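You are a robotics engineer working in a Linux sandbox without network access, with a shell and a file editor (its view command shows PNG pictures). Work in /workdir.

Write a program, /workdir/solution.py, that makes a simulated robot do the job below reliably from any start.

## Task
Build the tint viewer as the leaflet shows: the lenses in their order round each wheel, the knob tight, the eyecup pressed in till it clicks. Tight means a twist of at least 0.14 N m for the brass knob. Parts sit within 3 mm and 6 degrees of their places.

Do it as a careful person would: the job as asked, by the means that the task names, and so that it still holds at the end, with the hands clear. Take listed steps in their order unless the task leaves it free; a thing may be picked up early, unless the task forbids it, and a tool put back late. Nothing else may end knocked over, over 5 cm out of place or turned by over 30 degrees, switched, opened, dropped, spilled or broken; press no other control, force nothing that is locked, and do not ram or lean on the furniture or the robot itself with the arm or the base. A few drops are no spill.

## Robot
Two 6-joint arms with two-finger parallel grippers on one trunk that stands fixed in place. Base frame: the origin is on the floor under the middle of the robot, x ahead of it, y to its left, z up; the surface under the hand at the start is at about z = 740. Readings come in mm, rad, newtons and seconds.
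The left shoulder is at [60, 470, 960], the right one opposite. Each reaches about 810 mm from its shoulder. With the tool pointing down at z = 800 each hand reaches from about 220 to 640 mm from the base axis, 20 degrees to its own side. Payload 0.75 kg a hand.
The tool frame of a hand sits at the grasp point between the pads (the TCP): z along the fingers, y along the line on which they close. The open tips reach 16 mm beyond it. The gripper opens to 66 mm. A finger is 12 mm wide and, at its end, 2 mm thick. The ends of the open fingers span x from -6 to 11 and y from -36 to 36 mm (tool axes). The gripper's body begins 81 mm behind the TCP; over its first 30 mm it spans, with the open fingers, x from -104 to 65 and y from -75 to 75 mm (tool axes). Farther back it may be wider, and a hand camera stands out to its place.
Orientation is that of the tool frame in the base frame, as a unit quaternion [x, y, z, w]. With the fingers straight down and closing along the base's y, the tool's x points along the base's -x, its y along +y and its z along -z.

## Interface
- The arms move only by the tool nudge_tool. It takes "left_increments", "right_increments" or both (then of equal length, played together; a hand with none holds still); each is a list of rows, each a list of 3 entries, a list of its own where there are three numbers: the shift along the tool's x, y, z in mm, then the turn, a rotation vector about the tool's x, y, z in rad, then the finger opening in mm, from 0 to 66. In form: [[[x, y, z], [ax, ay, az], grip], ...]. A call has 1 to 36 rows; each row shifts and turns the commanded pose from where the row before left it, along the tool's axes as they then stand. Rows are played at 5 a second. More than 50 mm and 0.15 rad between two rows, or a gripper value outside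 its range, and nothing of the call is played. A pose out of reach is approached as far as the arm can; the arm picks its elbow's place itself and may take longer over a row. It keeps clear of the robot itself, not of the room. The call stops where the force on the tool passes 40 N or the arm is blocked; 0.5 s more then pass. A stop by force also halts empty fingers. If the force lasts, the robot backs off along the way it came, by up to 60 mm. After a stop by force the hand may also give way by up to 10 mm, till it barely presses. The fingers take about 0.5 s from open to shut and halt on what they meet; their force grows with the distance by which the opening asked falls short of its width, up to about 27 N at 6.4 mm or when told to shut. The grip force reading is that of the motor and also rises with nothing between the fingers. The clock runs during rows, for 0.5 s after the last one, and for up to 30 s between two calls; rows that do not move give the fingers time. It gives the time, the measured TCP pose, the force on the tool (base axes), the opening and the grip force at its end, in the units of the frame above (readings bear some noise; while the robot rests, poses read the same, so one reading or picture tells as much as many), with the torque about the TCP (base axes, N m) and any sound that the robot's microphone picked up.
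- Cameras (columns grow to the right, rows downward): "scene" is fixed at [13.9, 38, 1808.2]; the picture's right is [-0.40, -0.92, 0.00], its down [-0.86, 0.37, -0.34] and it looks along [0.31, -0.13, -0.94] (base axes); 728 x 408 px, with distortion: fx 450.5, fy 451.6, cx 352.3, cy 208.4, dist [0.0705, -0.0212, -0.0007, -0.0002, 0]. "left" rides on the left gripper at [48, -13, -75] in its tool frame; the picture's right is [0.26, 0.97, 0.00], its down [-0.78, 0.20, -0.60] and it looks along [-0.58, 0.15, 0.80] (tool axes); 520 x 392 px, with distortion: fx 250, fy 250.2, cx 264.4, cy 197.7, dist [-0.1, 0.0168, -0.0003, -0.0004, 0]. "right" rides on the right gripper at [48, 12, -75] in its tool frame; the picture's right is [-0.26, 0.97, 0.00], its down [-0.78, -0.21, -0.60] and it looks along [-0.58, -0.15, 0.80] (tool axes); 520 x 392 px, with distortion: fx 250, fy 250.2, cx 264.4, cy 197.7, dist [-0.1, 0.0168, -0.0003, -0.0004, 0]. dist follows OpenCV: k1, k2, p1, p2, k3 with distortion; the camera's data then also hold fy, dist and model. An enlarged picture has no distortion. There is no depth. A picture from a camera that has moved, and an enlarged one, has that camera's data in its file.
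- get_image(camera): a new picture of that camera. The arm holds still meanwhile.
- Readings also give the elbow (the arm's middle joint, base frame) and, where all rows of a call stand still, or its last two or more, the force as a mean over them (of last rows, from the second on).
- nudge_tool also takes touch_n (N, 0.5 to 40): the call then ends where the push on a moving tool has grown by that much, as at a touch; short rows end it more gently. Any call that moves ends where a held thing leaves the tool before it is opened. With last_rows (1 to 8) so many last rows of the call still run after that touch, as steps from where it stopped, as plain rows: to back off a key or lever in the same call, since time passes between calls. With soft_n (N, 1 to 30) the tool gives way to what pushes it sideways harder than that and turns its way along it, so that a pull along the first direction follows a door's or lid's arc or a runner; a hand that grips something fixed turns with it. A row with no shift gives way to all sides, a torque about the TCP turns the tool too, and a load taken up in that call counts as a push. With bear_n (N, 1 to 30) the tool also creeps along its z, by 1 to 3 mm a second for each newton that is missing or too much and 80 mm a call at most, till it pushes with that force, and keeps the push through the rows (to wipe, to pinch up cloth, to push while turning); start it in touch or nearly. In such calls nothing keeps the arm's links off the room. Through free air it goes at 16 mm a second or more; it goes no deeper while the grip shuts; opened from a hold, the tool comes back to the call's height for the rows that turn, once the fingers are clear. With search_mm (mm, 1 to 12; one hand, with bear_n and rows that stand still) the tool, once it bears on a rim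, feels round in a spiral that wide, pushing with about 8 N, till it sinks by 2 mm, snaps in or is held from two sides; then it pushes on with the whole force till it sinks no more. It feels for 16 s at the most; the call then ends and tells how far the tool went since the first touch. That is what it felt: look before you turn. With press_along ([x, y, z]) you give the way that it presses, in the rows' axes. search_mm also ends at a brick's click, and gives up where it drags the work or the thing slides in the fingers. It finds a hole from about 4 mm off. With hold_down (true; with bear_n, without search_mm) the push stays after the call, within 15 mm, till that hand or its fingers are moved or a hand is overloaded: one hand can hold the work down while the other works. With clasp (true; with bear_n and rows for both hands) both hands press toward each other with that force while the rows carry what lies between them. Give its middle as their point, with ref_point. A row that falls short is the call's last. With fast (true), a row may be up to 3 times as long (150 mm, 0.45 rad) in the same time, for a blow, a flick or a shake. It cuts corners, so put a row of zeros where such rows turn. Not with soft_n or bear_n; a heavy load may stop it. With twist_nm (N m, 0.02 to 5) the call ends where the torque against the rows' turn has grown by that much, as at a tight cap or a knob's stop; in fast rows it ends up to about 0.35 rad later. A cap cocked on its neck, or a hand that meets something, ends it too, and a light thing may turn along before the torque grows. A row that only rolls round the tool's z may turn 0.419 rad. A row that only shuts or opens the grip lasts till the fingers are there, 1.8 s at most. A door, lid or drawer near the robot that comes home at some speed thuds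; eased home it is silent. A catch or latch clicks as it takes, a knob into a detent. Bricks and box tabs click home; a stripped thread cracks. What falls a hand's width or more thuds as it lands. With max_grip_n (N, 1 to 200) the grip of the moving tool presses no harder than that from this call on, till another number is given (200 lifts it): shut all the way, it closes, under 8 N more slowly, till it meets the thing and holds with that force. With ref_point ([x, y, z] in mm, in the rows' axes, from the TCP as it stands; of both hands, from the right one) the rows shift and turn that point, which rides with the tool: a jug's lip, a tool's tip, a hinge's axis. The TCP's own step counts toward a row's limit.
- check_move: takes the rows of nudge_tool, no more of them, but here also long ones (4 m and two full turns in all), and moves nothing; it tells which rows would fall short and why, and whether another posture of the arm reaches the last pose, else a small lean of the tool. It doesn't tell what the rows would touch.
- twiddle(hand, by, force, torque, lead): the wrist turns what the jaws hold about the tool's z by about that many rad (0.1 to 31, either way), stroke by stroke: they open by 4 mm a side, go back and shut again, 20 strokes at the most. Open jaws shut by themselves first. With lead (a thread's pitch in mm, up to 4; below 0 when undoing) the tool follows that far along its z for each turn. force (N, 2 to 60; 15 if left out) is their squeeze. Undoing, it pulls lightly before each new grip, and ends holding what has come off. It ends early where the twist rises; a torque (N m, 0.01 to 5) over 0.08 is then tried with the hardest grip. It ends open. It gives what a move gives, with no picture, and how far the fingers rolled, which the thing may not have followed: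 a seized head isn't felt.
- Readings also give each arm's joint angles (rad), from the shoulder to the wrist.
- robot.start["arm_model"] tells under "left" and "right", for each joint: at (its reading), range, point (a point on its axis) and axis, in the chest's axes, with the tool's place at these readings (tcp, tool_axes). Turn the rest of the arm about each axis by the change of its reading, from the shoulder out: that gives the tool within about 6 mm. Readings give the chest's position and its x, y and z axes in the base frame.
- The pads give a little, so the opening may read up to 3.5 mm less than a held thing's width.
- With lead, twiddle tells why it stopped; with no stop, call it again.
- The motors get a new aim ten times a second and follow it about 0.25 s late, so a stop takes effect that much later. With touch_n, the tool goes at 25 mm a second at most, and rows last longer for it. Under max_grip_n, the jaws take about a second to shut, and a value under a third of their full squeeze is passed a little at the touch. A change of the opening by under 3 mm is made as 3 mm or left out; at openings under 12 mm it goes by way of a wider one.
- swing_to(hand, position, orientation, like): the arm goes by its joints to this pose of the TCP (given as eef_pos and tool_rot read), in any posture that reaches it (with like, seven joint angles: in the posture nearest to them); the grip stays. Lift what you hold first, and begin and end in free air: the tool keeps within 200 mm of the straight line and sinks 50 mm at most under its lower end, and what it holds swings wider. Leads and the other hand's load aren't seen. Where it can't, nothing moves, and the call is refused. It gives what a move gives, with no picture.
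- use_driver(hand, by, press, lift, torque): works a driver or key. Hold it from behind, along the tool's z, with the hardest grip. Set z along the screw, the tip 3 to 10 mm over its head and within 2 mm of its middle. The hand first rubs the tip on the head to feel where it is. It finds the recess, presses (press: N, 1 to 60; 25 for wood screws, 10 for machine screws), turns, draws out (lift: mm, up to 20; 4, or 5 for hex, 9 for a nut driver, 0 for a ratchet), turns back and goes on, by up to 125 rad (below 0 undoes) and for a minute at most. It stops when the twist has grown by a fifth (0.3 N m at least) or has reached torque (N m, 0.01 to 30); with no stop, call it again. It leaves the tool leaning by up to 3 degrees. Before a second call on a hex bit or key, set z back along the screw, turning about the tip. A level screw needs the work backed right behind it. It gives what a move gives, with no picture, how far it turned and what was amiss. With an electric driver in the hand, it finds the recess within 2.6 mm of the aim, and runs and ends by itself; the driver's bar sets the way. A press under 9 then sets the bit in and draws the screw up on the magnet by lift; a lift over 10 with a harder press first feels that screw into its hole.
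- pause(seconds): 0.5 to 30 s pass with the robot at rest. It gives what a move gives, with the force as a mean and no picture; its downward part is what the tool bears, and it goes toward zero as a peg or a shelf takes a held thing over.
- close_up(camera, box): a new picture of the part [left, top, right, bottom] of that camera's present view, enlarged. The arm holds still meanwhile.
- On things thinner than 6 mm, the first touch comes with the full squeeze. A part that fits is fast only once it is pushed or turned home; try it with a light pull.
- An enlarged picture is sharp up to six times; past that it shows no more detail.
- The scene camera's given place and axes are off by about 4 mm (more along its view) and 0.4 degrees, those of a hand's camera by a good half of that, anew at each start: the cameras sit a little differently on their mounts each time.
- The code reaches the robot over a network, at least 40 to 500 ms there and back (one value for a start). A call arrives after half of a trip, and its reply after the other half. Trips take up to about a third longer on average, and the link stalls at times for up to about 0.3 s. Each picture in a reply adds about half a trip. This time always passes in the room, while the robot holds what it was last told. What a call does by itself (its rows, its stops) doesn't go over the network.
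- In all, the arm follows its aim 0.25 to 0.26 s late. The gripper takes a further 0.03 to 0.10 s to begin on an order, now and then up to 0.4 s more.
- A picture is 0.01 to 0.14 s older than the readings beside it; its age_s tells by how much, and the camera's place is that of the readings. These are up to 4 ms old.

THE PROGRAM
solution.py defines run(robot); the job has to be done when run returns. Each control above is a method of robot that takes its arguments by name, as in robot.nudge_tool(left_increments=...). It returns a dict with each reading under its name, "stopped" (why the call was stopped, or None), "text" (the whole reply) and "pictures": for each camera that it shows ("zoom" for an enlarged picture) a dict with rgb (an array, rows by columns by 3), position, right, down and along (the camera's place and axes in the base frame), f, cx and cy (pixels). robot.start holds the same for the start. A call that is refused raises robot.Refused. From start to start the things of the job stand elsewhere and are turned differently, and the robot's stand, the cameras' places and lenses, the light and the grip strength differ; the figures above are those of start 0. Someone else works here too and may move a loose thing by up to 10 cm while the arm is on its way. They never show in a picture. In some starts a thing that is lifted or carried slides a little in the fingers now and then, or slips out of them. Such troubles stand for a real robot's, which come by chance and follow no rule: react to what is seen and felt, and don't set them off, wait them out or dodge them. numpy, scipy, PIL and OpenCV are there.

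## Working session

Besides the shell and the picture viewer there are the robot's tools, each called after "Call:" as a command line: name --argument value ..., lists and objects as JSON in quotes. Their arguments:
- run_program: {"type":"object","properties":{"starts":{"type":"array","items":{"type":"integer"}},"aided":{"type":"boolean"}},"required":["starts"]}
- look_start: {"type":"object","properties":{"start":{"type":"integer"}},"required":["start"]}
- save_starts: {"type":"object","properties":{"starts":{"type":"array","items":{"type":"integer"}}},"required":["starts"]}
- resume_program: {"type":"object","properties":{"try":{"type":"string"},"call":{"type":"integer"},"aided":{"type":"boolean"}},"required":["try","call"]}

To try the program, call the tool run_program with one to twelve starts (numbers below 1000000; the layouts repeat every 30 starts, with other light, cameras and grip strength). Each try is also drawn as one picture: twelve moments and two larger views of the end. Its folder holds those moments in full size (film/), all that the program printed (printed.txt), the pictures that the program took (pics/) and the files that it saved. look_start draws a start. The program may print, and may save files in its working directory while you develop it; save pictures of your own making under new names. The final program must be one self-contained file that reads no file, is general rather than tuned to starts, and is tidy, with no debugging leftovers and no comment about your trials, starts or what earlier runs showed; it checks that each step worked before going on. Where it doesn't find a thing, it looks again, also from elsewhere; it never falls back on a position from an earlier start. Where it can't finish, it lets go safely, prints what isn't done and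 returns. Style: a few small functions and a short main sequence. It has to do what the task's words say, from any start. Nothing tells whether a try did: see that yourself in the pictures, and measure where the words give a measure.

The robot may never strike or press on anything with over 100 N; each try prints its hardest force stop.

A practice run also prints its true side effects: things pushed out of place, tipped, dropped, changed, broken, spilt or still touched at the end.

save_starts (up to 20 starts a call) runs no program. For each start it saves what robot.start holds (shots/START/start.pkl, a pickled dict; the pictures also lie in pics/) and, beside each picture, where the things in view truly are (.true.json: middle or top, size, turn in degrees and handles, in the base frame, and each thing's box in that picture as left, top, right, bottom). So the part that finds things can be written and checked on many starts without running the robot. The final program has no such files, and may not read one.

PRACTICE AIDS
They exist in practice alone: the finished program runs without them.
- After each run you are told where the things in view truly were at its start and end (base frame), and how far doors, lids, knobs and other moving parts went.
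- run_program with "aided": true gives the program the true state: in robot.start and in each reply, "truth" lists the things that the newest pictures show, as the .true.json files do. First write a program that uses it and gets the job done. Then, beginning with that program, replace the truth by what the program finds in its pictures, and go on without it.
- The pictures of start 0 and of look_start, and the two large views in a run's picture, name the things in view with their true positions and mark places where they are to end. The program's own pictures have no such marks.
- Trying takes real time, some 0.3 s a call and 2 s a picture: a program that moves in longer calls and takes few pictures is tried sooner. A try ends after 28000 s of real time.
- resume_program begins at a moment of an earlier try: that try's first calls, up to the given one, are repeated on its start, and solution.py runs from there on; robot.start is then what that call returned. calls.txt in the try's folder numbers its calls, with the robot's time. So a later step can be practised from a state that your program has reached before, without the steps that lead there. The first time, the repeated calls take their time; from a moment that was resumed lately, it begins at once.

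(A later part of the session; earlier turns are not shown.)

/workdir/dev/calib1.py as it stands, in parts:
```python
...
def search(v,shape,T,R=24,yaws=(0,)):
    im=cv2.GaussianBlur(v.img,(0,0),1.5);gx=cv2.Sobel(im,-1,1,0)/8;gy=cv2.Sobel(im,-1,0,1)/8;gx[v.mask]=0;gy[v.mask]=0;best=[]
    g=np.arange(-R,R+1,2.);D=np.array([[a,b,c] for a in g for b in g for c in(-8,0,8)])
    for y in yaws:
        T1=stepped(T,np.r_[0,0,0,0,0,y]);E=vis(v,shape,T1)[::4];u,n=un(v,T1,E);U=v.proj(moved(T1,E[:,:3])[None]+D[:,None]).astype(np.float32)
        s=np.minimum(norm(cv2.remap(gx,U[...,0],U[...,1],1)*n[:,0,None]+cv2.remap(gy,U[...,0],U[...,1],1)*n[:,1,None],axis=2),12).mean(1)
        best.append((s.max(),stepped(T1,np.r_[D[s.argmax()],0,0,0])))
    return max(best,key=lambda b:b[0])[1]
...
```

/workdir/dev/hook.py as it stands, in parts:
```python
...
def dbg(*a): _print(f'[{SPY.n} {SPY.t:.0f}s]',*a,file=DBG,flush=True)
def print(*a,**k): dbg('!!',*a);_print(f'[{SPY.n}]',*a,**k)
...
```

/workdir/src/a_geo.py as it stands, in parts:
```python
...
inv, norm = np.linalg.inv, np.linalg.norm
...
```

```bash
cd /workdir && ls runs/*/log.pkl 2>/dev/null | tr '\n' ' '; python3 - <<'E'
import cv2,numpy as np,sys
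sys.path.insert(0,'dev')
im=cv2.imread('runs/030_start2/film.png');print(im.shape)
E
for s in 2 19 13; do echo "--- $s"; awk '/checkpoint step 3/{f=1} /checkpoint step 4/{f=0} f' runs/030_start$s/dbg.txt | grep -v "adjust" | cut -c1-150; done
```

```text
runs/004_start0/log.pkl runs/008_start9/log.pkl runs/009_start9/log.pkl runs/010_start9/log.pkl runs/011_start18/log.pkl runs/011_start9/log.pkl runs/012_start3/log.pkl runs/013_start3/log.pkl runs/014_start3/log.pkl runs/015_start0/log.pkl runs/015_start17/log.pkl runs/016_start0/log.pkl runs/017_start0/log.pkl runs/018_start1/log.pkl runs/018_start10/log.pkl runs/018_start13/log.pkl runs/018_start18/log.pkl runs/020_start3/log.pkl runs/021_start3/log.pkl runs/022_start3/log.pkl runs/023_start3/log.pkl runs/024_start3/log.pkl runs/025_start3/log.pkl runs/026_start13/log.pkl runs/026_start18/log.pkl runs/027_start1/log.pkl runs/027_start13/log.pkl runs/027_start18/log.pkl (1000, 1280, 3)
--- 2
[105 173s] == checkpoint step 3 base
[108 180s]   work [0.7 0.2 0.2] [0. 0. 0.] post 0.0 wheel 6.3 [0.89]
[108 180s] work_place [-150.   25.] [495.06   1.1  755.16] 6.3
[108 180s] work_place [-150.   25.] [495.06   1.1  755.16] 6.3
[111 188s]   work [-0.7 -0.5 -0.4] [ 0.   0.  -0.2] post -0.2 wheel 6.2 [0.84]
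[120 200s]   settle 3 [0.9 0.1 1.1] [ 0.1 -0.2 -0.3]
[121 200s]   work [-0.2  0.   0.7] [0.  0.  0.1] post 0.1 wheel 6.2 [0.77]
[122 202s]   grip 0 gap 9.5 [-1.3  0.2 -0.8] [-0.1  0.1  0.3]
[127 210s]   grip 19 gap 19.7 [-3.3  2.8  0. ] [-0.1 -0.1  0.5]
[130 213s] !! base: the right arm fell short
[139 227s]   work [-3.8  4.4 -0.7] [ 0.3  0.1 -1.9] post -1.9 wheel 3.4 [0.89]
[139 227s] work_place [-105.   20.] [448.7    4.67 754.72] 3.4
[139 227s] work_place [-105.   20.] [448.7    4.67 754.72] 3.4
[142 236s]   work [-0.6  0.5 -0.2] [ 0.   0.  -0.1] post -0.1 wheel 3.3 [0.85]
[149 245s]   settle 1 [0.7 0.7 0. ] [ 0.3 -0.2  0. ]
[150 245s]   work [-0.2  0.3  0.8] [0. 0. 0.] post 0.0 wheel 3.3 [0.69]
[151 247s]   grip 0 gap 9.5 [-0.5  0.1 -0.1] [-0.   0.  -0.1]
[156 254s]   grip 19 gap 19.7 [-4.6  8.9 15.5] [ 1.3 -0.8  1.2]
[157 256s] !! base: the right arm fell short
[166 270s]   work [ -0.5  -6.7 -16.1] [-1.1  0.8 -1.8] post -1.8 wheel 1.4 [0.87]
[166 270s] work_place [-60.  10.] [400.12  10.01 754.46] 1.4
[166 270s] work_place [-60.  10.] [400.12  10.01 754.46] 1.4
[168 273s]   work [-0.4  0.   0.6] [0.  0.  0.1] post 0.1 wheel 1.5 [0.87]
[174 282s]   settle 0 [ 0.6 -0.6  0.5] [-0.1 -0.2  0.2]
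[175 282s]   work [-0.  -0.3  0.7] [0. 0. 0.] post 0.0 wheel 1.5 [0.82]
[176 284s]   grip 0 gap 9.5 [-0.8 -0.2 -0.3] [ 0.1  0.1 -0.2]
[182 292s]   grip 19 gap 19.7 [ 0.3 -0.9  0.2] [-0.3 -0.   0. ]
[186 296s]   work [ 1.4 -2.  -0.1] [-0.2  0.3 -0.9] post -0.9 wheel 2.2 [0.89]
--- 19
[103 199s] == checkpoint step 3 base
[105 201s]   work [ 0.1  0.5 -0.3] [ 0.   0.  -0.1] post -0.1 wheel 4.4 [0.85]
[105 201s] work_place [-145.  -35.] [528.93 -16.14 754.67] 4.4
[105 201s] work_place [-145.  -35.] [528.93 -16.14 754.67] 4.4
[108 210s]   work [0.  0.2 0.4] [0.  0.  0.3] post 0.3 wheel 4.7 [0.87]
[114 220s]   settle 0 [-0.2  0.5  0.2] [0.2 0.1 0.2]
[115 220s]   work [ 0.1 -0.1  1. ] [ 0.   0.  -0.1] post -0.1 wheel 4.6 [0.77]
[116 222s]   grip 0 gap 9.6 [ 0.3 -1.6  0.3] [-0.4 -0.2 -0.1]
[121 229s]   grip 19 gap 19.1 [ -6.5 -11.2   9.9] [-0.8 -0.7 -1.3]
[123 233s] !! base: the left arm fell short
[125 236s] !! base: the left arm fell short
[132 248s]   work [ -7.1   1.8 -12.4] [0.2 0.3 1.5] post 1.5 wheel 6.5 [0.9]
[132 248s] work_place [-90. -30.] [479.21 -25.47 754.31] 6.5
[132 248s] work_place [-90. -30.] [479.21 -25.47 754.31] 6.5
[134 252s]   work [-0.2 -0.   0.7] [0. 0. 0.] post 0.0 wheel 6.6 [0.96]
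[142 264s]   settle 2 [-0.8 -0.  -1.8] [-0.1  0.1  0.1]
[143 264s]   work [-0.7  0.5  0.7] [0.  0.  0.1] post 0.1 wheel 6.7 [0.89]
[144 266s]   grip 0 gap 9.6 [0.2 0.1 0.2] [ 0.  -0.   0.1]
[152 278s]   grip 19 gap 19.6 [0. 0. 0.] [0. 0. 0.]
[156 283s]   work [2.  5.6 0.8] [ 0.2 -0.  -3.3] post -3.3 wheel 2.4 [0.88]
--- 13
[89 182s] == checkpoint step 3 base
[92 190s]   work [ 0.6  0.3 -0. ] [0.  0.  0.1] post 0.1 wheel 6.7 [0.88]
[92 190s] work_place [-140.   -5.] [483.21  26.59 754.99] 6.7
[92 190s] work_place [-140.   -5.] [483.21  26.59 754.99] 6.7
[94 193s]   work [-0.5 -0.4  0.1] [0.  0.  0.1] post 0.1 wheel 6.8 [0.94]
[100 203s]   settle 0 [1.2 0.1 0.8] [-0.  -0.3 -0.1]
[101 203s]   work [-0.  -0.1  0.8] [ 0.  0. -0.] post -0.0 wheel 6.7 [0.83]
[102 206s]   grip 0 gap 9.6 [-1.  -0.9  0.1] [-0.1  0.1  0.2]
[110 219s]   STOP nudge_tool stopped in row 3 (left hand): the held thing left the tool; the commanded pose is now the measured one
[110 219s]   TEXT stopped in row 3 (left hand): the held thing left the tool; the commanded pose is now the measured one ['stopped in row 3 (left hand
[112 223s]   grip 19 gap 18.9 [-1.3 -1.1  0.4] [-0.1  0.  -0.1]
[115 227s] !! base: the left arm stopped: stopped in row 3 (left hand): the held thing left the tool; the commanded pose is now the measured one
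[123 237s]   work NONE post 0.0 wheel 5.1 [0.31]
[127 244s]   work [0.3 0.3 0.3] [ 0.  0. -0.] post -0.0 wheel 10.9 [0.9]
[127 244s] work_place [-20.  10.] [369.34  14.18 755.3 ] 10.9
[127 244s] work_place [-20.  10.] [369.34  14.18 755.3 ] 10.9
[129 248s]   work [-0.4 -0.5 -0.1] [0.  0.  0.2] post 0.2 wheel 11.1 [0.87]
[136 260s]   settle 1 [ 0.1 -0.1 -0.2] [-0.   0.   0.1]
[137 260s]   work [-0.  -0.1  0.9] [ 0.   0.  -0.1] post -0.1 wheel 11.0 [0.9]
[138 263s]   grip 0 gap 9.6 [-1.  -0.8 -0. ] [-0.1  0.   0. ]
[142 269s]   grip 19 gap 19.5 [ 0.3 -0.5 -0.2] [-0.2 -0.1 -0. ]
[146 275s]   work [ 0.  -0.1 -0.3] [ 0.3  0.4 -3.1] post -3.1 wheel 8.6 [0.95]
```

View /workdir/runs/030_start2/film.png

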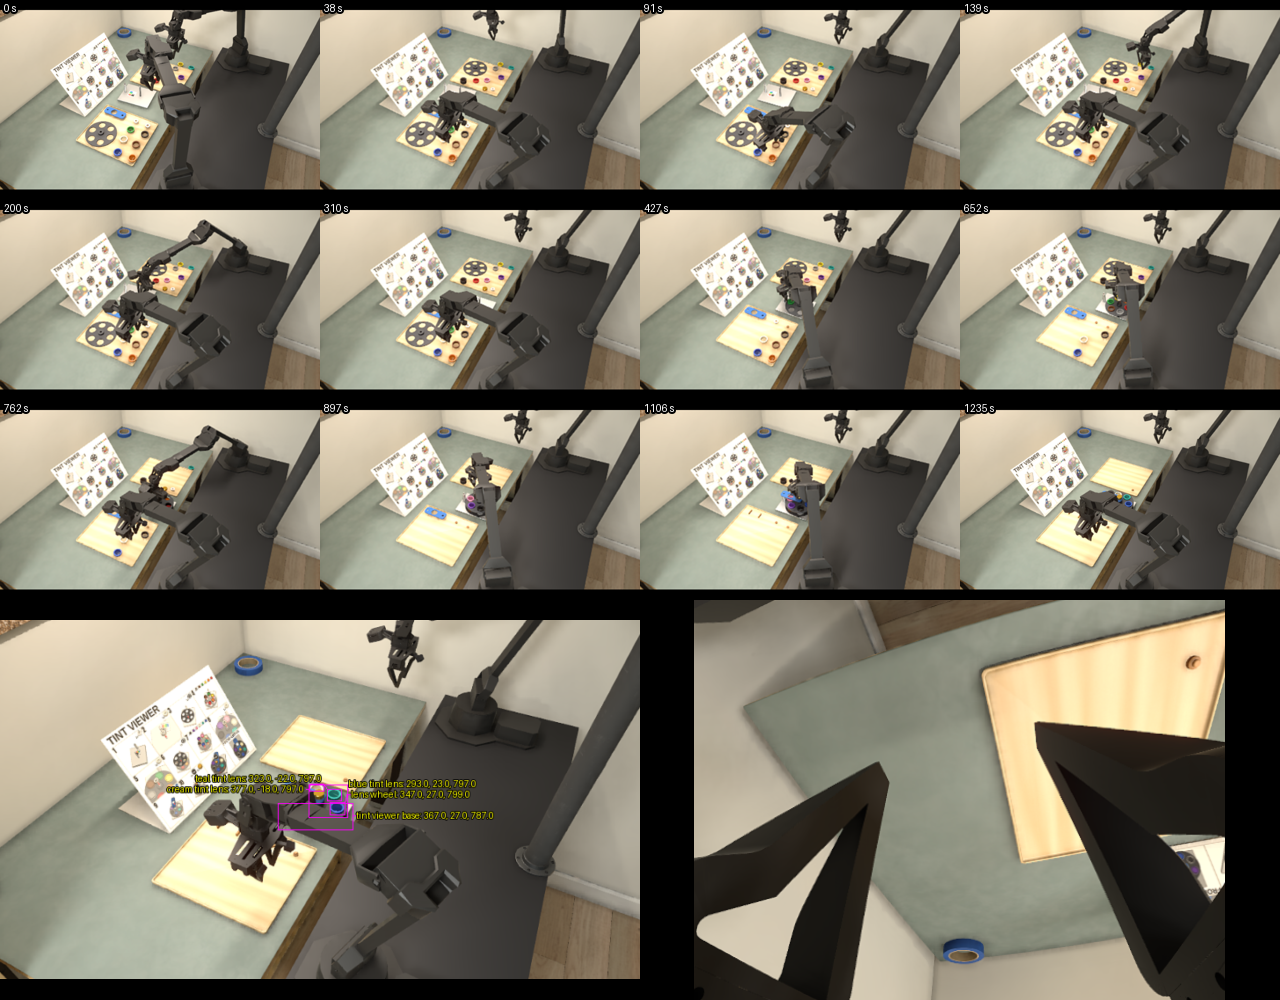

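```bash
cd /workdir && sed -n 121,131p runs/030_start2/calls.txt | cut -c1-330; echo; for s in 18 10 17; do echo "--- $s"; grep -B12 -A22 "!! [wb]" runs/030_start$s/dbg.txt | grep -v "adjust\|TEXT stopped" | cut -c1-160; done
```

```text
121 200.5 s close_up
122 202.4 s nudge_tool
123 203.8 s nudge_tool
124 205.1 s nudge_tool
125 206.4 s nudge_tool
126 207.6 s nudge_tool
127 209.5 s nudge_tool
128 211.2 s nudge_tool
129 212.4 s nudge_tool
130 213.3 s swing_to
131 214.4 s pause

--- 18
[485 820s]   work [-0.4  0.2  0.1] [0. 0. 0.] post 0.7 wheel -2.0 [0.66, 0.47]
[486 823s]   grip 0 gap 29.4 [ 0.3  0.5 -0.5] [ 0.3 -0.2 -0.3]
[490 830s]   grip 39 gap 39.3 [-0.4 -0.5  0.1] [-0.2  0.1  0. ]
[494 835s]   work [ 1.2  0.4 -0.4] [ 0.5  0.2 -0.2] post -0.5 wheel -2.5 [0.78, 0.85]
[494 835s] == checkpoint step 16 wheel
[494 835s] route right lean 0.0 facing 0 61 from [ 585. -439.  745.] to [ 406. -117.  791.] 
[496 841s]   sight WHEEL [-0.2  0.6  0.5] [ 0.  -0.   0.1] 0.96
[501 848s]   settle 0 [-0.1 -0.5 -0.5] [ 0.1 -0.   0.1]
[502 848s]   sight WHEEL [-0.1  0.2 -0.2] [ 0. -0. -0.] 0.94
[503 851s]   grip 0 gap 29.4 [ 0.5  0.2 -0.1] [-0.1 -0.1 -0. ]
[504 853s]   STOP nudge_tool stopped in row 5 (right hand): the held thing left the tool; the commanded pose is now the measured one
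[504 853s] !! wheel: the right arm stopped: stopped in row 5 (right hand): the held thing left the tool; the commanded pose is now the measured one
[508 858s]   grip 10.0 gap 10.1 [ 0.  -0.2 -0. ] [-0.   0.  -0.1]
[513 866s] inspect WHEEL [ 406. -117.  791.] 0.39 
[519 880s]   confirm True 0.95
[519 880s] inspect WHEEL [ 586. -439.  745.] 0.95 + [ 586. -438.  748.] tilt 0.0
[519 880s] route right lean 0.0 facing 0 61 from [ 586. -438.  746.] to [ 406. -117.  791.] 
[521 885s]   sight WHEEL [-0.3  0.2 -0.2] [ 0. -0.  0.] 0.96
[526 892s]   settle 0 [ 0.3 -0.5 -0.3] [-0.  -0.2  0.2]
[527 892s]   sight WHEEL [-0.   0.1 -0.2] [ 0. -0. -0.] 0.93
[528 895s]   grip 0 gap 29.4 [-0.1 -0.  -0.4] [-0.1  0.1  0. ]
[531 902s]   hold True [ 0.7 -0.7 -0.1] [ 0.7 -0.3  0. ] 0.88 gap 29.4
[532 902s]   work [-0.3 -0.3  0.2] [0.  0.  0.1] post 0.0 wheel -2.5 [0.93, 0.18]
[534 907s]   settle 1 [-1.2 -0.3 -1.9] [-0.3  0.2  0.1]
[541 917s]   lower 48>46.4(1.4) 48>46.1(1.2) 42>42.7(1.4) 36>37.1(0.8) 30>31.7(0.7) 24>24.6(1.1) 18>17.7(0.9) 6>5.6(1.0) -2>-0.0(0.8) | [-0.6  0.5 -0. ] [0.  0.
[542 918s]   grip 39 gap 39.3 [-0.  -0.8 -1.7] [-0.2  0.1  0.1]
[545 921s]   sight WHEEL [-1.   0.2 -0.4] [ 0.  -0.   0.1] 0.77
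[545 921s] == checkpoint step 17 pink lens
[545 921s] route right lean 0.0 facing 30 31 from [ 448. -298.  746.] to [ 459. -116.  791.] 
[547 926s]   sight LENS [ 0.3  0.1 -0.7] [-0.  0.  0.] 0.91
[552 933s]   settle 0 [0.5 1.  0.2] [ 0.   0.1 -0. ]
[553 933s]   sight LENS [-0.3 -0.1 -0.4] [-0.  0.  0.] 0.91
[554 935s]   grip 0 gap 38.2 [ 0.4 -0.   0.1] [ 0.  -0.2  0.2]
[557 940s]   hold True [-0.1  0.1  0.1] [-0.1  0.  -0. ] 0.89 gap 38.2
--- 10
[556 842s]   grip 0 gap 38.5 [-0.  -0.2 -0.1] [-0. -0. -0.]
[559 850s]   hold True [ 0.   0.5 -0.4] [ 0.1 -0.  -0.1] 0.95 gap 38.5
[560 850s]   work [ 0.4  0.8 -0.1] [ 0.   0.  -0.6] post 0.0 wheel 3.2 [0.72, 0.81]
[561 853s]   settle 0 [0.2 0.1 1. ] [ 0.  -0.2  0.4]
[563 855s]   lower 9>10.0(0.3) 3>4.7(0.2) -2>-0.5(1.0) | [-0.9  0.4 -0.5] [ 0.3 -0.   0.2]
[564 857s]   grip 49 gap 48.6 [-0.1 -0.2 -1.1] [-0.1  0.2  0.1]
[567 860s]   sight LENS [-0.6  0.6  1. ] [ 0. -0.  0.] 0.98
[567 860s] == checkpoint step 23 wheel
[569 864s]   work [ 0.7  0.3 -0.9] [ 0.   0.  -0.7] post -0.0 wheel 2.5 [0.67, 0.78]
[571 868s]   work [-0.7 -0.2  0.5] [0. 0. 0.] post 0.5 wheel 2.0 [0.66, 0.69]
[576 876s]   settle 0 [ 0.4  0.3 -0.5] [0.1 0.  0.2]
[577 876s]   work NONE post 0.0 wheel 2.0 [0.5]
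[577 876s] !! wheel: it is not where it was
[585 886s]   work [ 0.7  0.4 -0.7] [0. 0. 0.] post -0.4 wheel 2.4 [0.66, 0.81]
[587 890s]   work [-0.5 -0.5  0.8] [0. 0. 0.] post 0.4 wheel 2.0 [0.65, 0.67]
[592 898s]   settle 0 [ 0.3  0.6 -1.2] [ 0.1  0.1 -0. ]
[593 898s]   work [ 0.1 -0.1 -0. ] [ 0.   0.  -0.1] post -0.3 wheel 2.2 [0.51, 0.55]
[594 901s]   grip 0 gap 29.0 [-1.7 -0.7  0.1] [-0.   0.  -0.1]
[597 905s]   grip 39 gap 39.2 [-0.   0.1 -0. ] [0. 0. 0.]
[601 909s]   work [ 0.1  0.2 -1.1] [-0.  -0.1 -0.1] post -0.1 wheel 0.0 [0.67, 0.79]
[601 909s] == checkpoint step 24 spacer
[601 909s] route right lean 0.0 facing 45 66 from [ 287. -143.  752.] to [314.  42. 807.] 
[604 918s]   sight SPACER [-0.3 -0.5 -0.2] [ 0. -0.  0.] 0.95
[609 924s]   settle 0 [-0.3  0.2 -0.3] [0.  0.1 0.2]
[610 924s]   sight SPACER [ 0.2  0.1 -0.7] [ 0. -0. -0.] 0.88
[611 926s]   grip 0 gap 24.8 [ 0.6 -0.4 -0.1] [-0.1 -0.2 -0.5]
[614 931s]   hold True [-0.3  0.1  0.5] [0. 0. 0.] 0.98 gap 24.8
[615 931s]   work [-0.7 -1.7  0.8] [0. 0. 0.] post -0.1 wheel 0.1 [0.7, 0.82]
[616 934s]   settle 0 [ 0.4 -0.6 -0.8] [-0.3  0.1  0. ]
[623 947s]   lower 30>29.2(0.7) 24>24.4(0.6) 18>16.9(0.3) 12>14.9(0.3) W12>10.5(0.3) 6>8.5(0.4) 0>1.3(0.4) -2>1.3(0.6) | [-0.2  0.6  1.3] [ 0.  -0.1 -0. ]
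[624 949s]   grip 35 gap 34.6 [-0.  -0.2 -3.2] [-0.2  0.1  0. ]
[627 951s]   sight SPACER [-0.2  0.9  1.7] [ 0. -0. -0.] 0.95
[627 951s] == checkpoint step 25 bridge
[627 951s] route left lean 0.0 facing 0 -69 from [496. 186. 754.] to [333. -10. 816.] 
[630 959s]   sight BRIDGE [-1.2  0.5  1.6] [0.2 1.2 0.1] 0.88
--- 17
[206 349s]   grip 0 gap 38.6 [ 1.3  0.4 -0. ] [ 0.1 -0.5 -0.1]
[209 355s]   hold True [ 1.  -0.1  0.2] [-0.1  0.  -0. ] 0.83 gap 38.6
[210 355s]   work [-0.2  0.6  2.1] [0.  0.  0.1] post -0.2 wheel 0.6 [0.82, 0.6]
[212 359s]   settle 1 [-0.7  0.9 -0.9] [ 0.1  0.1 -0.1]
[215 368s]   lower 9>7.6(1.2) 9>8.1(1.1) 3>3.4(0.4) -2>3.0(0.9) W-2>-1.2(1.6) | [-0.7 -1.4 -1.2] [-0.  -0.3 -0.1]
[216 370s]   grip 49 gap 48.4 [ 0.1  0.  -0. ] [ 0. -0.  0.]
[219 373s]   sight LENS [-0.4 -1.5 -0.4] [-0. -0. -0.] 0.95
[219 373s] == checkpoint step 8 brown lens
[219 373s] route left lean 0.14 facing -30 -75 from [384. 275. 745.] to [481.  35. 740.] STOPOVER
[221 380s]   sight LENS [-0.4 -0.  -0.4] [ 0.  0. -0.] 0.96
[229 390s]   settle 3 [ 3.  -2.1  4.6] [-0.6 -0.8  0.2]
[230 390s]   sight LENS NONE 0.12
[230 390s] !! brown lens: it is not where it was
[243 413s]   confirm False 0.43
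[243 413s] inspect LENS [ 399. -102.  765.] 0.43 
[250 438s]   confirm True 0.92
[250 438s] inspect LENS [391. 242. 759.] 0.92 + [392. 242. 753.] tilt 0.0
[250 438s] route left lean 0.14 facing -45 -75 from [392. 242. 746.] to [481.  35. 740.] STOPOVER
[252 443s]   sight LENS [ 0.1 -0.3 -0.3] [-0. -0.  0.] 0.96
[257 450s]   settle 0 [ 0.2  0.2 -0.2] [-0.   0.  -0.1]
[258 450s]   sight LENS [-0.4  0.1 -0.8] [ 0. -0.  0.] 0.93
[259 452s]   grip 0 gap 38.6 [ 0.5  0.7 -0.8] [ 0.1 -0.2  0.2]
[262 459s]   hold True [ 0.6 -0.1 -0.4] [-0.   0.1 -0.1] 0.97 gap 38.6
[264 462s]   settle 1 [-0.5  0.1 -0.1] [0.1 0.2 0. ]
[265 463s]   lower 3>2.3(1.7) 3>2.9(0.5) -2>0.7(0.3) | [-0.1 -0.3  0.7] [-0.2 -0.1  0.1]
[266 466s]   grip 49 gap 49.6 [-0.3  0.6 -2.7] [-0.1  0.   0.1]
[269 468s]   sight LENS [-0.2 -0.7  0.9] [-0. -0.  0.] 0.95
[269 468s] route right lean 0.4 facing 60 36 from [480.  34. 741.] to [ 399. -102.  765.] 
[272 480s]   sight LENS [ 0.1 -1.7 -0. ] [ 0. -0. -0.] 0.93
[277 487s]   settle 0 [-0.5 -0.3 -0.3] [-0.1  0.3 -0.1]
[278 487s]   sight LENS [-0.2  0.1 -0.5] [ 0. -0.  0.] 0.9
[279 489s]   grip 0 gap 38.6 [1.4 0.4 0.1] [-0.  -0.6  0.1]
[282 495s]   hold True [ 1.7 -0.5  0.4] [ 0.1 -0.1 -0. ] 0.86 gap 38.6
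[283 495s]   work [-0.3 -0.5 -0.6] [0.  0.  2.3] post 0.3 wheel 2.7 [0.77, 0.69]
[284 498s]   settle 0 [0.2 0.1 0.2] [ 0.3 -0.1 -0.1]
```

```bash
cd /workdir && cat > dev/stats.py <<'E'
import sys,re,glob,collections,numpy as np
np.set_printoptions(suppress=True,precision=2,linewidth=200)
D=collections.defaultdict(list)
for f in sorted(glob.glob(f'/workdir/runs/{sys.argv[1]}_start*/dbg.txt')):
    s=re.search(r'start(\d+)',f)[1];step=''
    for l in open(f):
        m=re.match(r'\[(\d+) ',l)
        if not m: continue
        tag=f'{s}/{m[1]}'
        if 'checkpoint' in l: step=l.split()[-1]
        if m:=re.search(r'  sight (\w+) .* ([\d.]+)$',l): D['sight '+m[1]].append((float(m[2]),tag))
        if m:=re.search(r'  hold \w+ .*\] ([\d.]+) gap',l): D['hold '+step].append((float(m[1]),tag))
        if m:=re.search(r'  work .*\[([\d.]+)(?:, ([\d.]+))?\]$',l):
            D['work'].append((float(m[1]),tag))
            if m[2]: D['under'].append((float(m[2]),tag))
        if m:=re.search(r'  lower (.*) \| \[(.*?)\]',l):
            D['-wriggles '+step].append((-m[1].count('W'),tag)); D['-left '+step].append((-float(m[2].split()[2]),tag))
        if m:=re.search(r'route \w+ lean ([\d.]+)',l): D['-lean '+step].append((-float(m[1]),tag))
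        if m:=re.search(r'  hold True \[(.*?)\] \[(.*?)\]',l): D['-slid'].append((-round(float(np.linalg.norm(np.array(m[1].split(),float))),1),tag))
        if m:=re.search(r'  settle \d \[(.*?)\]',l): D['-settle'].append((-round(float(np.linalg.norm(np.array(m[1].split(),float)[:2])),1),tag))
for k,v in sorted(D.items()):
    v.sort();print(k,len(v),'med',abs(v[len(v)//2][0]),' '.join(f'{abs(a)}@{t}' for a,t in v[:int(sys.argv[2]) if len(sys.argv)>2 else 6]))
E
python3 dev/stats.py 030 7; for s in 2 3 13 17 18 4 5 10 16 19; do echo "$s: stopovers $(grep -c STOPOVER runs/030_start$s/dbg.txt) | $(grep -A1 'TEXT.*snap' runs/030_start$s/dbg.txt | grep push | head -1 | cut -c1-110)"; done
```

```text
-lean bridge 12 med 0.21 0.6@18/718 0.6@18/738 0.6@19/581 0.3@3/566 0.21@16/605 0.21@17/625 0.21@4/571
-lean eyecup 11 med 0.07 0.3@16/736 0.21@13/664 0.21@2/722 0.14@16/716 0.14@5/687 0.07@17/752 0.07@19/693
-lean knob 10 med 0.0 0.3@16/629 0.07@10/650 0.07@13/577 0.07@2/630 0.0@17/669 0.0@18/761 0.0@19/604
-lean lens 127 med 0.0 0.7@17/509 0.7@17/531 0.6@18/246 0.6@18/352 0.5@19/223 0.5@19/308 0.5@19/530
-lean spacer 32 med 0.0 0.5@17/599 0.4@17/414 0.4@18/412 0.3@16/578 0.3@19/369 0.3@19/555 0.14@17/393
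-lean wheel 21 med 0.0 0.6@18/218 0.5@17/441 0.3@16/380 0.3@19/396 0.14@3/167 0.14@4/166 0.07@13/374
-left bridge 12 med 0.0 1.6@2/626 0.7@13/573 0.6@18/734 0.3@10/646 0.1@18/757 0.0@16/625 0.0@19/600
-left eyecup 11 med 0.4 2.7@2/742 2.5@3/694 2.3@19/710 0.7@13/682 0.6@16/732 0.4@16/755 0.1@17/770
-left knob 10 med 0.1 2.7@3/608 0.3@16/646 0.2@17/687 0.2@2/648 0.0@10/668 0.1@19/621 0.2@13/594
-left lens 126 med 0.4 2.4@19/548 2.2@17/505 1.6@10/294 1.5@2/573 1.2@16/421 1.1@18/602 0.9@17/592
-left spacer 32 med 0.8 61.2@17/164 32.3@18/456 8.8@17/621 2.4@5/167 1.7@10/189 1.7@4/162 1.6@13/183
-left wheel 20 med 0.8 2.4@10/254 2.4@2/448 1.7@2/250 1.6@3/190 1.6@5/196 1.5@17/192 1.5@4/189
-settle 549 med 0.7 3.7@17/229 3.1@16/526 2.9@19/239 2.8@19/260 2.1@16/328 2.0@10/314 2.0@17/546
-slid 211 med 0.7 5.4@3/293 5.0@17/765 4.7@18/577 3.9@13/386 3.5@19/236 3.0@10/270 2.5@18/618
-wriggles bridge 12 med 0 2@17/665 1@2/626 1@3/586 0@10/646 0@13/573 0@16/625 0@17/641
-wriggles eyecup 11 med 0 1@17/770 1@3/694 0@10/757 0@13/682 0@16/732 0@16/755 0@18/862
-wriggles knob 10 med 0 1@5/615 0@10/668 0@13/594 0@16/646 0@17/687 0@18/777 0@19/621
-wriggles lens 126 med 0 1@17/215 1@17/592 0@10/274 0@10/294 0@10/316 0@10/338 0@10/360
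-wriggles spacer 32 med 0 3@18/456 3@5/374 2@17/164 2@17/621 2@18/714 2@4/162 2@5/167
-wriggles wheel 20 med 0 1@10/254 1@17/192 1@5/196 0@10/437 0@13/211 0@13/396 0@16/181
hold bridge 12 med 0.88 0.69@17/657 0.71@5/585 0.73@13/567 0.75@16/619 0.78@10/640 0.85@18/751 0.88@19/594
hold eyecup 11 med 0.94 0.9@5/700 0.91@4/692 0.92@17/765 0.93@19/705 0.94@16/751 0.94@2/738 0.94@3/688
hold knob 10 med 0.96 0.74@16/642 0.85@2/643 0.87@10/663 0.91@13/590 0.91@4/607 0.96@17/682 0.96@19/617
hold lens 126 med 0.91 0.77@19/236 0.82@13/412 0.82@17/345 0.82@18/682 0.83@17/209 0.83@18/618 0.83@2/464
hold spacer 32 med 0.93 0.81@4/558 0.84@3/355 0.87@17/612 0.88@10/400 0.88@18/444 0.88@3/151 0.89@13/542
hold wheel 20 med 0.86 0.64@18/231 0.69@16/169 0.73@5/184 0.75@17/180 0.77@5/390 0.78@13/199 0.78@4/382
sight BRIDGE 36 med 0.88 0.62@17/669 0.65@10/650 0.7@17/653 0.76@16/629 0.76@17/647 0.77@16/615 0.77@19/590
sight EYECUP 33 med 0.95 0.89@5/690 0.91@13/674 0.91@16/736 0.91@17/761 0.91@18/854 0.91@4/688 0.91@4/700
sight KNOB 120 med 0.91 0.8@16/638 0.84@16/662 0.84@4/603 0.85@16/674 0.85@16/692 0.85@17/726 0.85@18/769
sight LENS 380 med 0.93 0.12@17/230 0.63@10/342 0.7@3/457 0.73@10/504 0.74@17/340 0.79@19/539 0.81@18/678
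sight SPACER 96 med 0.92 0.79@5/149 0.83@17/423 0.83@4/138 0.84@19/564 0.84@2/588 0.84@5/350 0.84@5/356
sight WHEEL 62 med 0.9 0.62@18/227 0.7@5/200 0.74@10/441 0.74@16/185 0.74@5/403 0.76@10/258 0.76@13/215
under 261 med 0.66 0.0@17/613 0.0@3/383 0.09@17/566 0.15@5/391 0.17@13/387 0.17@17/523 0.18@18/532
work 358 med 0.72 0.23@17/181 0.25@5/185 0.27@19/209 0.28@13/200 0.28@16/170 0.28@2/239 0.3@17/125
2: stopovers 0 | [755 1221s]   push 16 [-0.4  0.8 -1.5] [-0. -0. -0.] [ 1.3 -3.5 22.1] [-3. 32. 18. -4.  9.  2.] gap 33.0
3: stopovers 0 | [705 1077s]   push 11 [-0.1 -0.1 -1.3] [-0.  0.  0.] [-1.6 -2.7 18.1] [-2. 17. 11.  0.  1. -0.] gap 33.5
13: stopovers 0 | [695 1342s]   push 11 [-0.2  0.9 -1.8] [ 0.1 -0.1 -0.1] [ 2.5 -2.6 17.7] [-0. 18.  8.  1.  8.  1.] gap 32.7
17: stopovers 4 | [782 1374s]   push 16 [-0.7 -0.6 -1.2] [ 0.1  0.1 -0.1] [ 2.8  2.6 19.9] [ 1. 29. 18. -3.  5. -0.] gap 32.8
18: stopovers 4 | [874 1505s]   push 16 [-0.2 -1.  -1.5] [ 0.  -0.1  0.2] [ 2.3  1.1 20.2] [-1. 30. 17.  3.  6.  4.] gap 33.2
4: stopovers 0 | [708 1240s]   push 16 [-0.1 -0.4 -1.5] [-0.1  0.   0.1] [ 1.4  1.  22.5] [ 1. 27. 20.  1.  5.  2.] gap 32.6
5: stopovers 0 | [717 1243s]   push 11 [-0.4  0.2 -1.1] [0.  0.1 0. ] [ 2.6 -2.8 16.8] [-1. 19. 14.  0.  6. -2.] gap 33.1
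10: stopovers 0 | [768 1196s]   push 11 [-0.2 -1.  -1.4] [-0.1 -0.1  0.2] [ 0.7  0.9 16. ] [-3. 16.  5. -4.  3.  6.] gap 32.9
16: stopovers 4 | [767 1232s]   push 16 [-0.6  0.7 -0.9] [-0.1  0.  -0.1] [ 4.1 -4.  24.7] [-0. 33. 16.  1.  8.  3.] gap 33.4
19: stopovers 0 | [723 1288s]   push 16 [-0.2 -0.8 -1.8] [0. 0. 0.] [ 4.   4.9 24.4] [-0. 30. 19. -0. 14.  2.] gap 32.5
```

```bash
cd /workdir && for s in 2 3 13 17 18 4 5 10 16 19; do echo "$s: $(grep '  roll' runs/030_start$s/dbg.txt | awk '{printf "%s:%s ",$4,$6}')"; done; grep -h TEXT runs/030_start*/dbg.txt | sed 's/^\[[^]]*\] *//' | cut -c1-70 | sed 's/[0-9.]\+/N/g' | sort | uniq -c; awk '/checkpoint step 28/{f=1} f' runs/030_start17/dbg.txt | cut -c1-150
```

```text
2: 2.50:0.04 2.50:0.06 2.50:0.06 2.50:0.05 2.50:0.04 2.50:0.03 2.50:0.02 -0.64:-0.17 -0.59:0.17 -0.54:0.17 -0.49:0.2 -0.44:0.2 -0.39:0.23 -0.34:0.2 -0.29:0.25 -0.24:0.3 -0.19:0.32 
3: 2.50:0.04 2.50:0.03 2.50:0.05 2.50:0.04 2.50:0.0 2.50:0.02 2.50:0.0 -0.69:-0.11 -0.64:0.17 -0.59:0.2 -0.54:0.21 -0.49:0.26 -0.44:0.24 -0.39:0.24 
13: 2.50:0.05 2.50:-0.01 2.50:0.03 2.50:0.06 2.50:0.07 2.50:0.05 2.50:0.05 0.88:-0.17 0.93:0.16 0.98:0.19 1.03:0.21 1.08:0.22 1.13:0.23 1.18:0.28 1.23:0.28 
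17: 2.50:0.04 2.50:0.01 2.50:0.02 2.50:0.02 2.50:0.03 2.50:0.02 2.50:0.04 -0.51:-0.16 -0.46:0.19 -0.41:0.18 -0.36:0.23 -0.31:0.22 -0.26:0.27 
18: 2.50:0.04 2.50:0.02 2.50:0.02 2.50:0.07 2.50:0.04 2.50:-0.01 2.50:0.04 -0.37:-0.11 -0.32:0.22 -0.27:0.23 -0.22:0.23 -0.17:0.24 -0.12:0.26 -0.07:0.28 
4: 2.50:0.0 2.50:0.04 2.50:0.02 2.50:0.04 2.50:0.01 2.50:0.07 2.50:0.08 -0.60:-0.09 -0.55:0.14 -0.50:0.13 -0.45:0.18 -0.40:0.16 -0.35:0.22 -0.30:0.24 -0.25:0.26 -0.20:0.26 
5: 2.50:0.04 2.50:0.04 2.50:0.03 2.50:0.02 2.50:0.07 2.50:0.04 2.50:0.01 -0.46:-0.09 -0.41:0.1 -0.36:0.14 -0.31:0.11 -0.26:0.14 -0.21:0.18 -0.16:0.21 -0.11:0.27 -0.06:0.31 
10: 2.50:0.03 2.50:0.05 2.50:0.05 2.50:0.0 2.50:0.04 2.50:0.01 2.50:0.0 -0.74:-0.1 -0.69:0.09 -0.64:0.16 -0.59:0.17 -0.54:0.19 -0.49:0.2 -0.44:0.2 -0.39:0.22 -0.34:0.27 -0.29:0.22 -0.24:0.33 
16: 2.50:0.01 2.50:0.0 2.50:0.06 2.50:0.09 2.50:0.07 2.50:0.02 2.50:0.0 -0.68:-0.04 -0.63:0.05 -0.58:0.12 -0.53:0.14 -0.48:0.13 -0.43:0.18 -0.38:0.2 -0.33:0.24 -0.28:0.25 -0.23:0.28 
19: 2.50:0.04 2.50:0.04 2.50:0.04 2.50:0.05 2.50:0.07 2.50:0.06 2.50:0.03 -0.82:-0.08 -0.77:0.08 -0.72:0.15 -0.67:0.12 -0.62:0.16 -0.57:0.18 -0.52:0.18 -0.47:0.19 -0.42:0.24 -0.37:0.27 -0.32:0.24 
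     10 TEXT heard: snap ['heard']
      1 TEXT stopped in row N (left hand): the held thing left the tool; the c
      4 TEXT stopped in row N (left hand): the torque grew by the amount aske
      1 TEXT stopped in row N (left hand): the torque grew by the amount asked
      1 TEXT stopped in row N (right hand): the held thing left the tool; the 
      2 TEXT stopped in row N (right hand): the torque grew by the amount ask
      3 TEXT stopped in row N (right hand): the torque grew by the amount aske
[752 1326s] == checkpoint step 28 eyecup
[752 1326s] route right lean 0.07 facing 30 50 from [ 585. -210.  745.] to [392. -56. 818.] 
[754 1329s]   sight EYECUP [ -5.4 -10.1  -0.1] [-0. -0. -0.] 0.96
[760 1338s]   settle 1 [-0.2  0.3 -0.2] [-0.1  0.3 -0.1]
[761 1338s]   sight EYECUP [-0.4  0.2 -0.1] [ 0. -0. -0.] 0.91
[762 1340s]   grip 0 gap 39.8 [2.7 1.6 3.6] [ 0.3 -0.8 -0. ]
[765 1346s]   hold True [3.1 2.2 3.2] [ 0.8 -0.9 -0. ] 0.92 gap 39.8
[766 1346s]   work [ 1.3 -0.3 -0.2] [ 0.   0.  -2.7] post -2.6 wheel -1.8 [0.66, 0.57]
[767 1350s]   settle 0 [ 0.1  0.2 -1.1] [ 0.   0.  -0.1]
[770 1359s]   lower 8>6.9(0.2) 2>3.6(0.5) -2>2.8(1.3) W-2>0.1(1.3) | [-0.4  1.3  0.1] [ 0.1 -0.1 -0. ]
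[771 1360s]   grip 50 gap 49.8 [-0.  -0.4 -1.6] [ 0.1 -0.1  0. ]
[774 1362s]   sight EYECUP [-0.1  1.1  0.7] [ 0. -0. -0.] 0.94
[774 1362s] == checkpoint step 29 pressing the eyecup in
[776 1364s]   work [-0.6  0.1  0.3] [ 0.   0.  -0.1] post 0.0 wheel -1.9 [0.67, 0.6]
[778 1369s]   settle 0 [-0.5 -0.2  0.7] [-0.1 -0.1  0.1]
[780 1372s]   push 6 [-0.1 -0.3 -0.1] [ 0.1 -0.1 -0. ] [ 1.8  3.1 15. ] [ 0.  8.  3. -1.  5.  0.] gap 32.8
[781 1373s]   push 11 [-0.2 -0.4 -0.2] [ 0.1 -0.1 -0. ] [ 1.1  1.3 17.8] [ 1. 19. 11. -1.  5.  0.] gap 32.8
[782 1374s]   TEXT heard: snap ['heard']
[782 1374s]   push 16 [-0.7 -0.6 -1.2] [ 0.1  0.1 -0.1] [ 2.8  2.6 19.9] [ 1. 29. 18. -3.  5. -0.] gap 32.8
[783 1375s]   push 20 [-0.5 -0.5 -1.3] [ 0.1  0.  -0.1] [ 2.4  1.8 28.8] [ 2. 37. 24. -3.  6. -1.] gap 32.8
[784 1378s]   push 0 [0.1 0.2 0.3] [-0.  -0.   0.1] [-0.1  1.3 10.3] [-1. -8.  2.  0. -2.  2.] gap 32.8
[786 1381s] !! The tint viewer is built.
[787 1382s]   grip 64.9 gap 65.0 [-0.4  0.9  0. ] [-0.  -0.  -0.1]
[789 1385s]   grip 42.8 gap 42.6 [ 0.4 -0.2  0.4] [-0.  -0.1  0.3]
[790 1388s] !! real 2083 s, cpu 145 s
```

```bash
cd /workdir && python3 dev/stats.py 030 30 | grep "^work\|^under" | cut -c1-700; grep -B3 -A6 "^\[125 " runs/030_start17/dbg.txt | cut -c1-150 | head -20; awk -F'[][ ]' '$2>=440 && $2<=490' runs/030_start18/dbg.txt | cut -c1-250
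```

```text
under 261 med 0.66 0.0@17/613 0.0@3/383 0.09@17/566 0.15@5/391 0.17@13/387 0.17@17/523 0.18@18/532 0.18@2/440 0.2@17/544 0.21@17/323 0.21@18/752 0.21@19/595 0.23@10/312 0.23@10/428 0.23@4/249 0.23@4/383 0.23@4/585 0.23@5/539 0.25@3/580 0.27@13/543 0.28@19/410 0.3@18/705 0.3@3/534 0.3@4/538 0.31@13/478 0.31@5/560 0.32@3/250 0.32@4/559 0.33@19/323 0.33@2/593
work 358 med 0.72 0.23@17/181 0.25@5/185 0.27@19/209 0.28@13/200 0.28@16/170 0.28@2/239 0.3@17/125 0.3@4/179 0.31@13/123 0.34@3/180 0.37@10/130 0.42@10/243 0.5@10/577 0.51@10/593 0.54@16/339 0.54@4/693 0.55@10/291 0.55@16/345 0.55@4/702 0.56@4/530 0.57@3/334 0.57@5/320 0.58@18/404 0.58@4/314 0.58@4/546 0.59@4/249 0.59@4/494 0.59@4/532 0.59@5/701 0.6@16/578
[112 194s]   work [-0.   0.2  1. ] [0.  0.  0.4] post 0.4 wheel 171.5 [0.7]
[113 196s]   grip 0 gap 9.8 [-0.6  0.2 -0.3] [-0.5 -0.3  0.2]
[121 207s]   grip 19 gap 19.6 [-0.   0.1  0.1] [ 0.1  0.  -0.1]
[125 212s]   work NONE post 0.0 wheel 170.4 [0.3]
[129 218s]   work [ 0.1  0.7 -0.9] [0. 0. 0.] post 0.0 wheel 155.0 [0.93]
[133 227s] adjust 0.6 max 2.6
[135 230s] adjust 1.3 max 2.6
[139 239s] adjust 1.6 max 2.4
[141 243s] adjust 1.6 max 2.5
[141 243s] == checkpoint step 4 spacer
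[440 736s]   sight SPACER [ 0.1  0.2 -1. ] [ 0. -0. -0.] 0.93
[441 738s]   grip 0 gap 24.8 [ 0.1  0.2 -0.1] [ 0.1  0.  -0. ]
[444 743s]   hold True [ 0.  -0.2  0.2] [-0.  0. -0.] 0.88 gap 24.8
[445 743s]   work [-0.2 -0.5  0.5] [ 0.   0.  -0.1] post -0.1 wheel 0.5 [0.73, 0.8]
[447 749s]   settle 1 [-1.3  0.1 -0.8] [-0.2  0.3 -0.1]
[456 776s]   lower 56>55.5(1.4) 56>55.2(1.3) 50>51.3(1.7) 44>44.5(1.6) 38>40.5(1.6) 32>39.4(1.7) W32>39.0(1.4) W32>33.9(1.0) 26>33.6(1.1) W26>32.3(1.1) 32>32.3(1.0) | [ 0.7  0.7 32.3] [ 0.2 -0.2  0. ]
[457 777s]   grip 35 gap 34.6 [-0.3 -0.3 -0. ] [-0.1  0.1  0. ]
[460 780s]   sight SPACER [-0.1  0.6  0.8] [-0. -0.  0.] 0.98
[460 780s] == checkpoint step 15 base
[460 780s] work_place [-20.  20.] [ 404.83 -117.62  756.03] 1.1
[460 780s] work_place [-20.  20.] [ 404.83 -117.62  756.03] 1.1
[462 783s]   work [-0.1  0.2 -0.1] [0.  0.  0.1] post -0.0 wheel 0.6 [0.76, 0.87]
[467 792s]   settle 0 [-0.2  0.1 -1.2] [-0.2  0.2  0.3]
[468 792s]   work [-0.4  0.2  0. ] [ 0.  0. -0.] post 0.5 wheel 0.1 [0.67, 0.52]
[469 796s]   grip 0 gap 29.4 [ 0.9  0.7 -0.2] [ 0.2 -0.3 -0. ]
[473 802s]   grip 39 gap 39.3 [-0.  0. -0.] [-0.2 -0.1 -0.1]
[477 807s]   work [ 0.8 -0.4 -0.1] [0.5 0.5 0.5] post -0.5 wheel -1.5 [0.78, 0.8]
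[477 807s] work_place [-20.  20.] [ 405.19 -117.6   755.86] 1.1
[477 807s] work_place [-20.  20.] [ 405.19 -117.6   755.86] 1.1
[479 811s]   work [-0.3 -0.3  0.6] [0. 0. 0.] post -0.1 wheel -1.3 [0.76, 0.84]
[484 820s]   settle 0 [ 0.2 -0.1 -0.8] [-0.2  0.2  0.2]
[485 820s]   work [-0.4  0.2  0.1] [0. 0. 0.] post 0.7 wheel -2.0 [0.66, 0.47]
[486 823s]   grip 0 gap 29.4 [ 0.3  0.5 -0.5] [ 0.3 -0.2 -0.3]
[490 830s]   grip 39 gap 39.3 [-0.4 -0.5  0.1] [-0.2  0.1  0. ]
```

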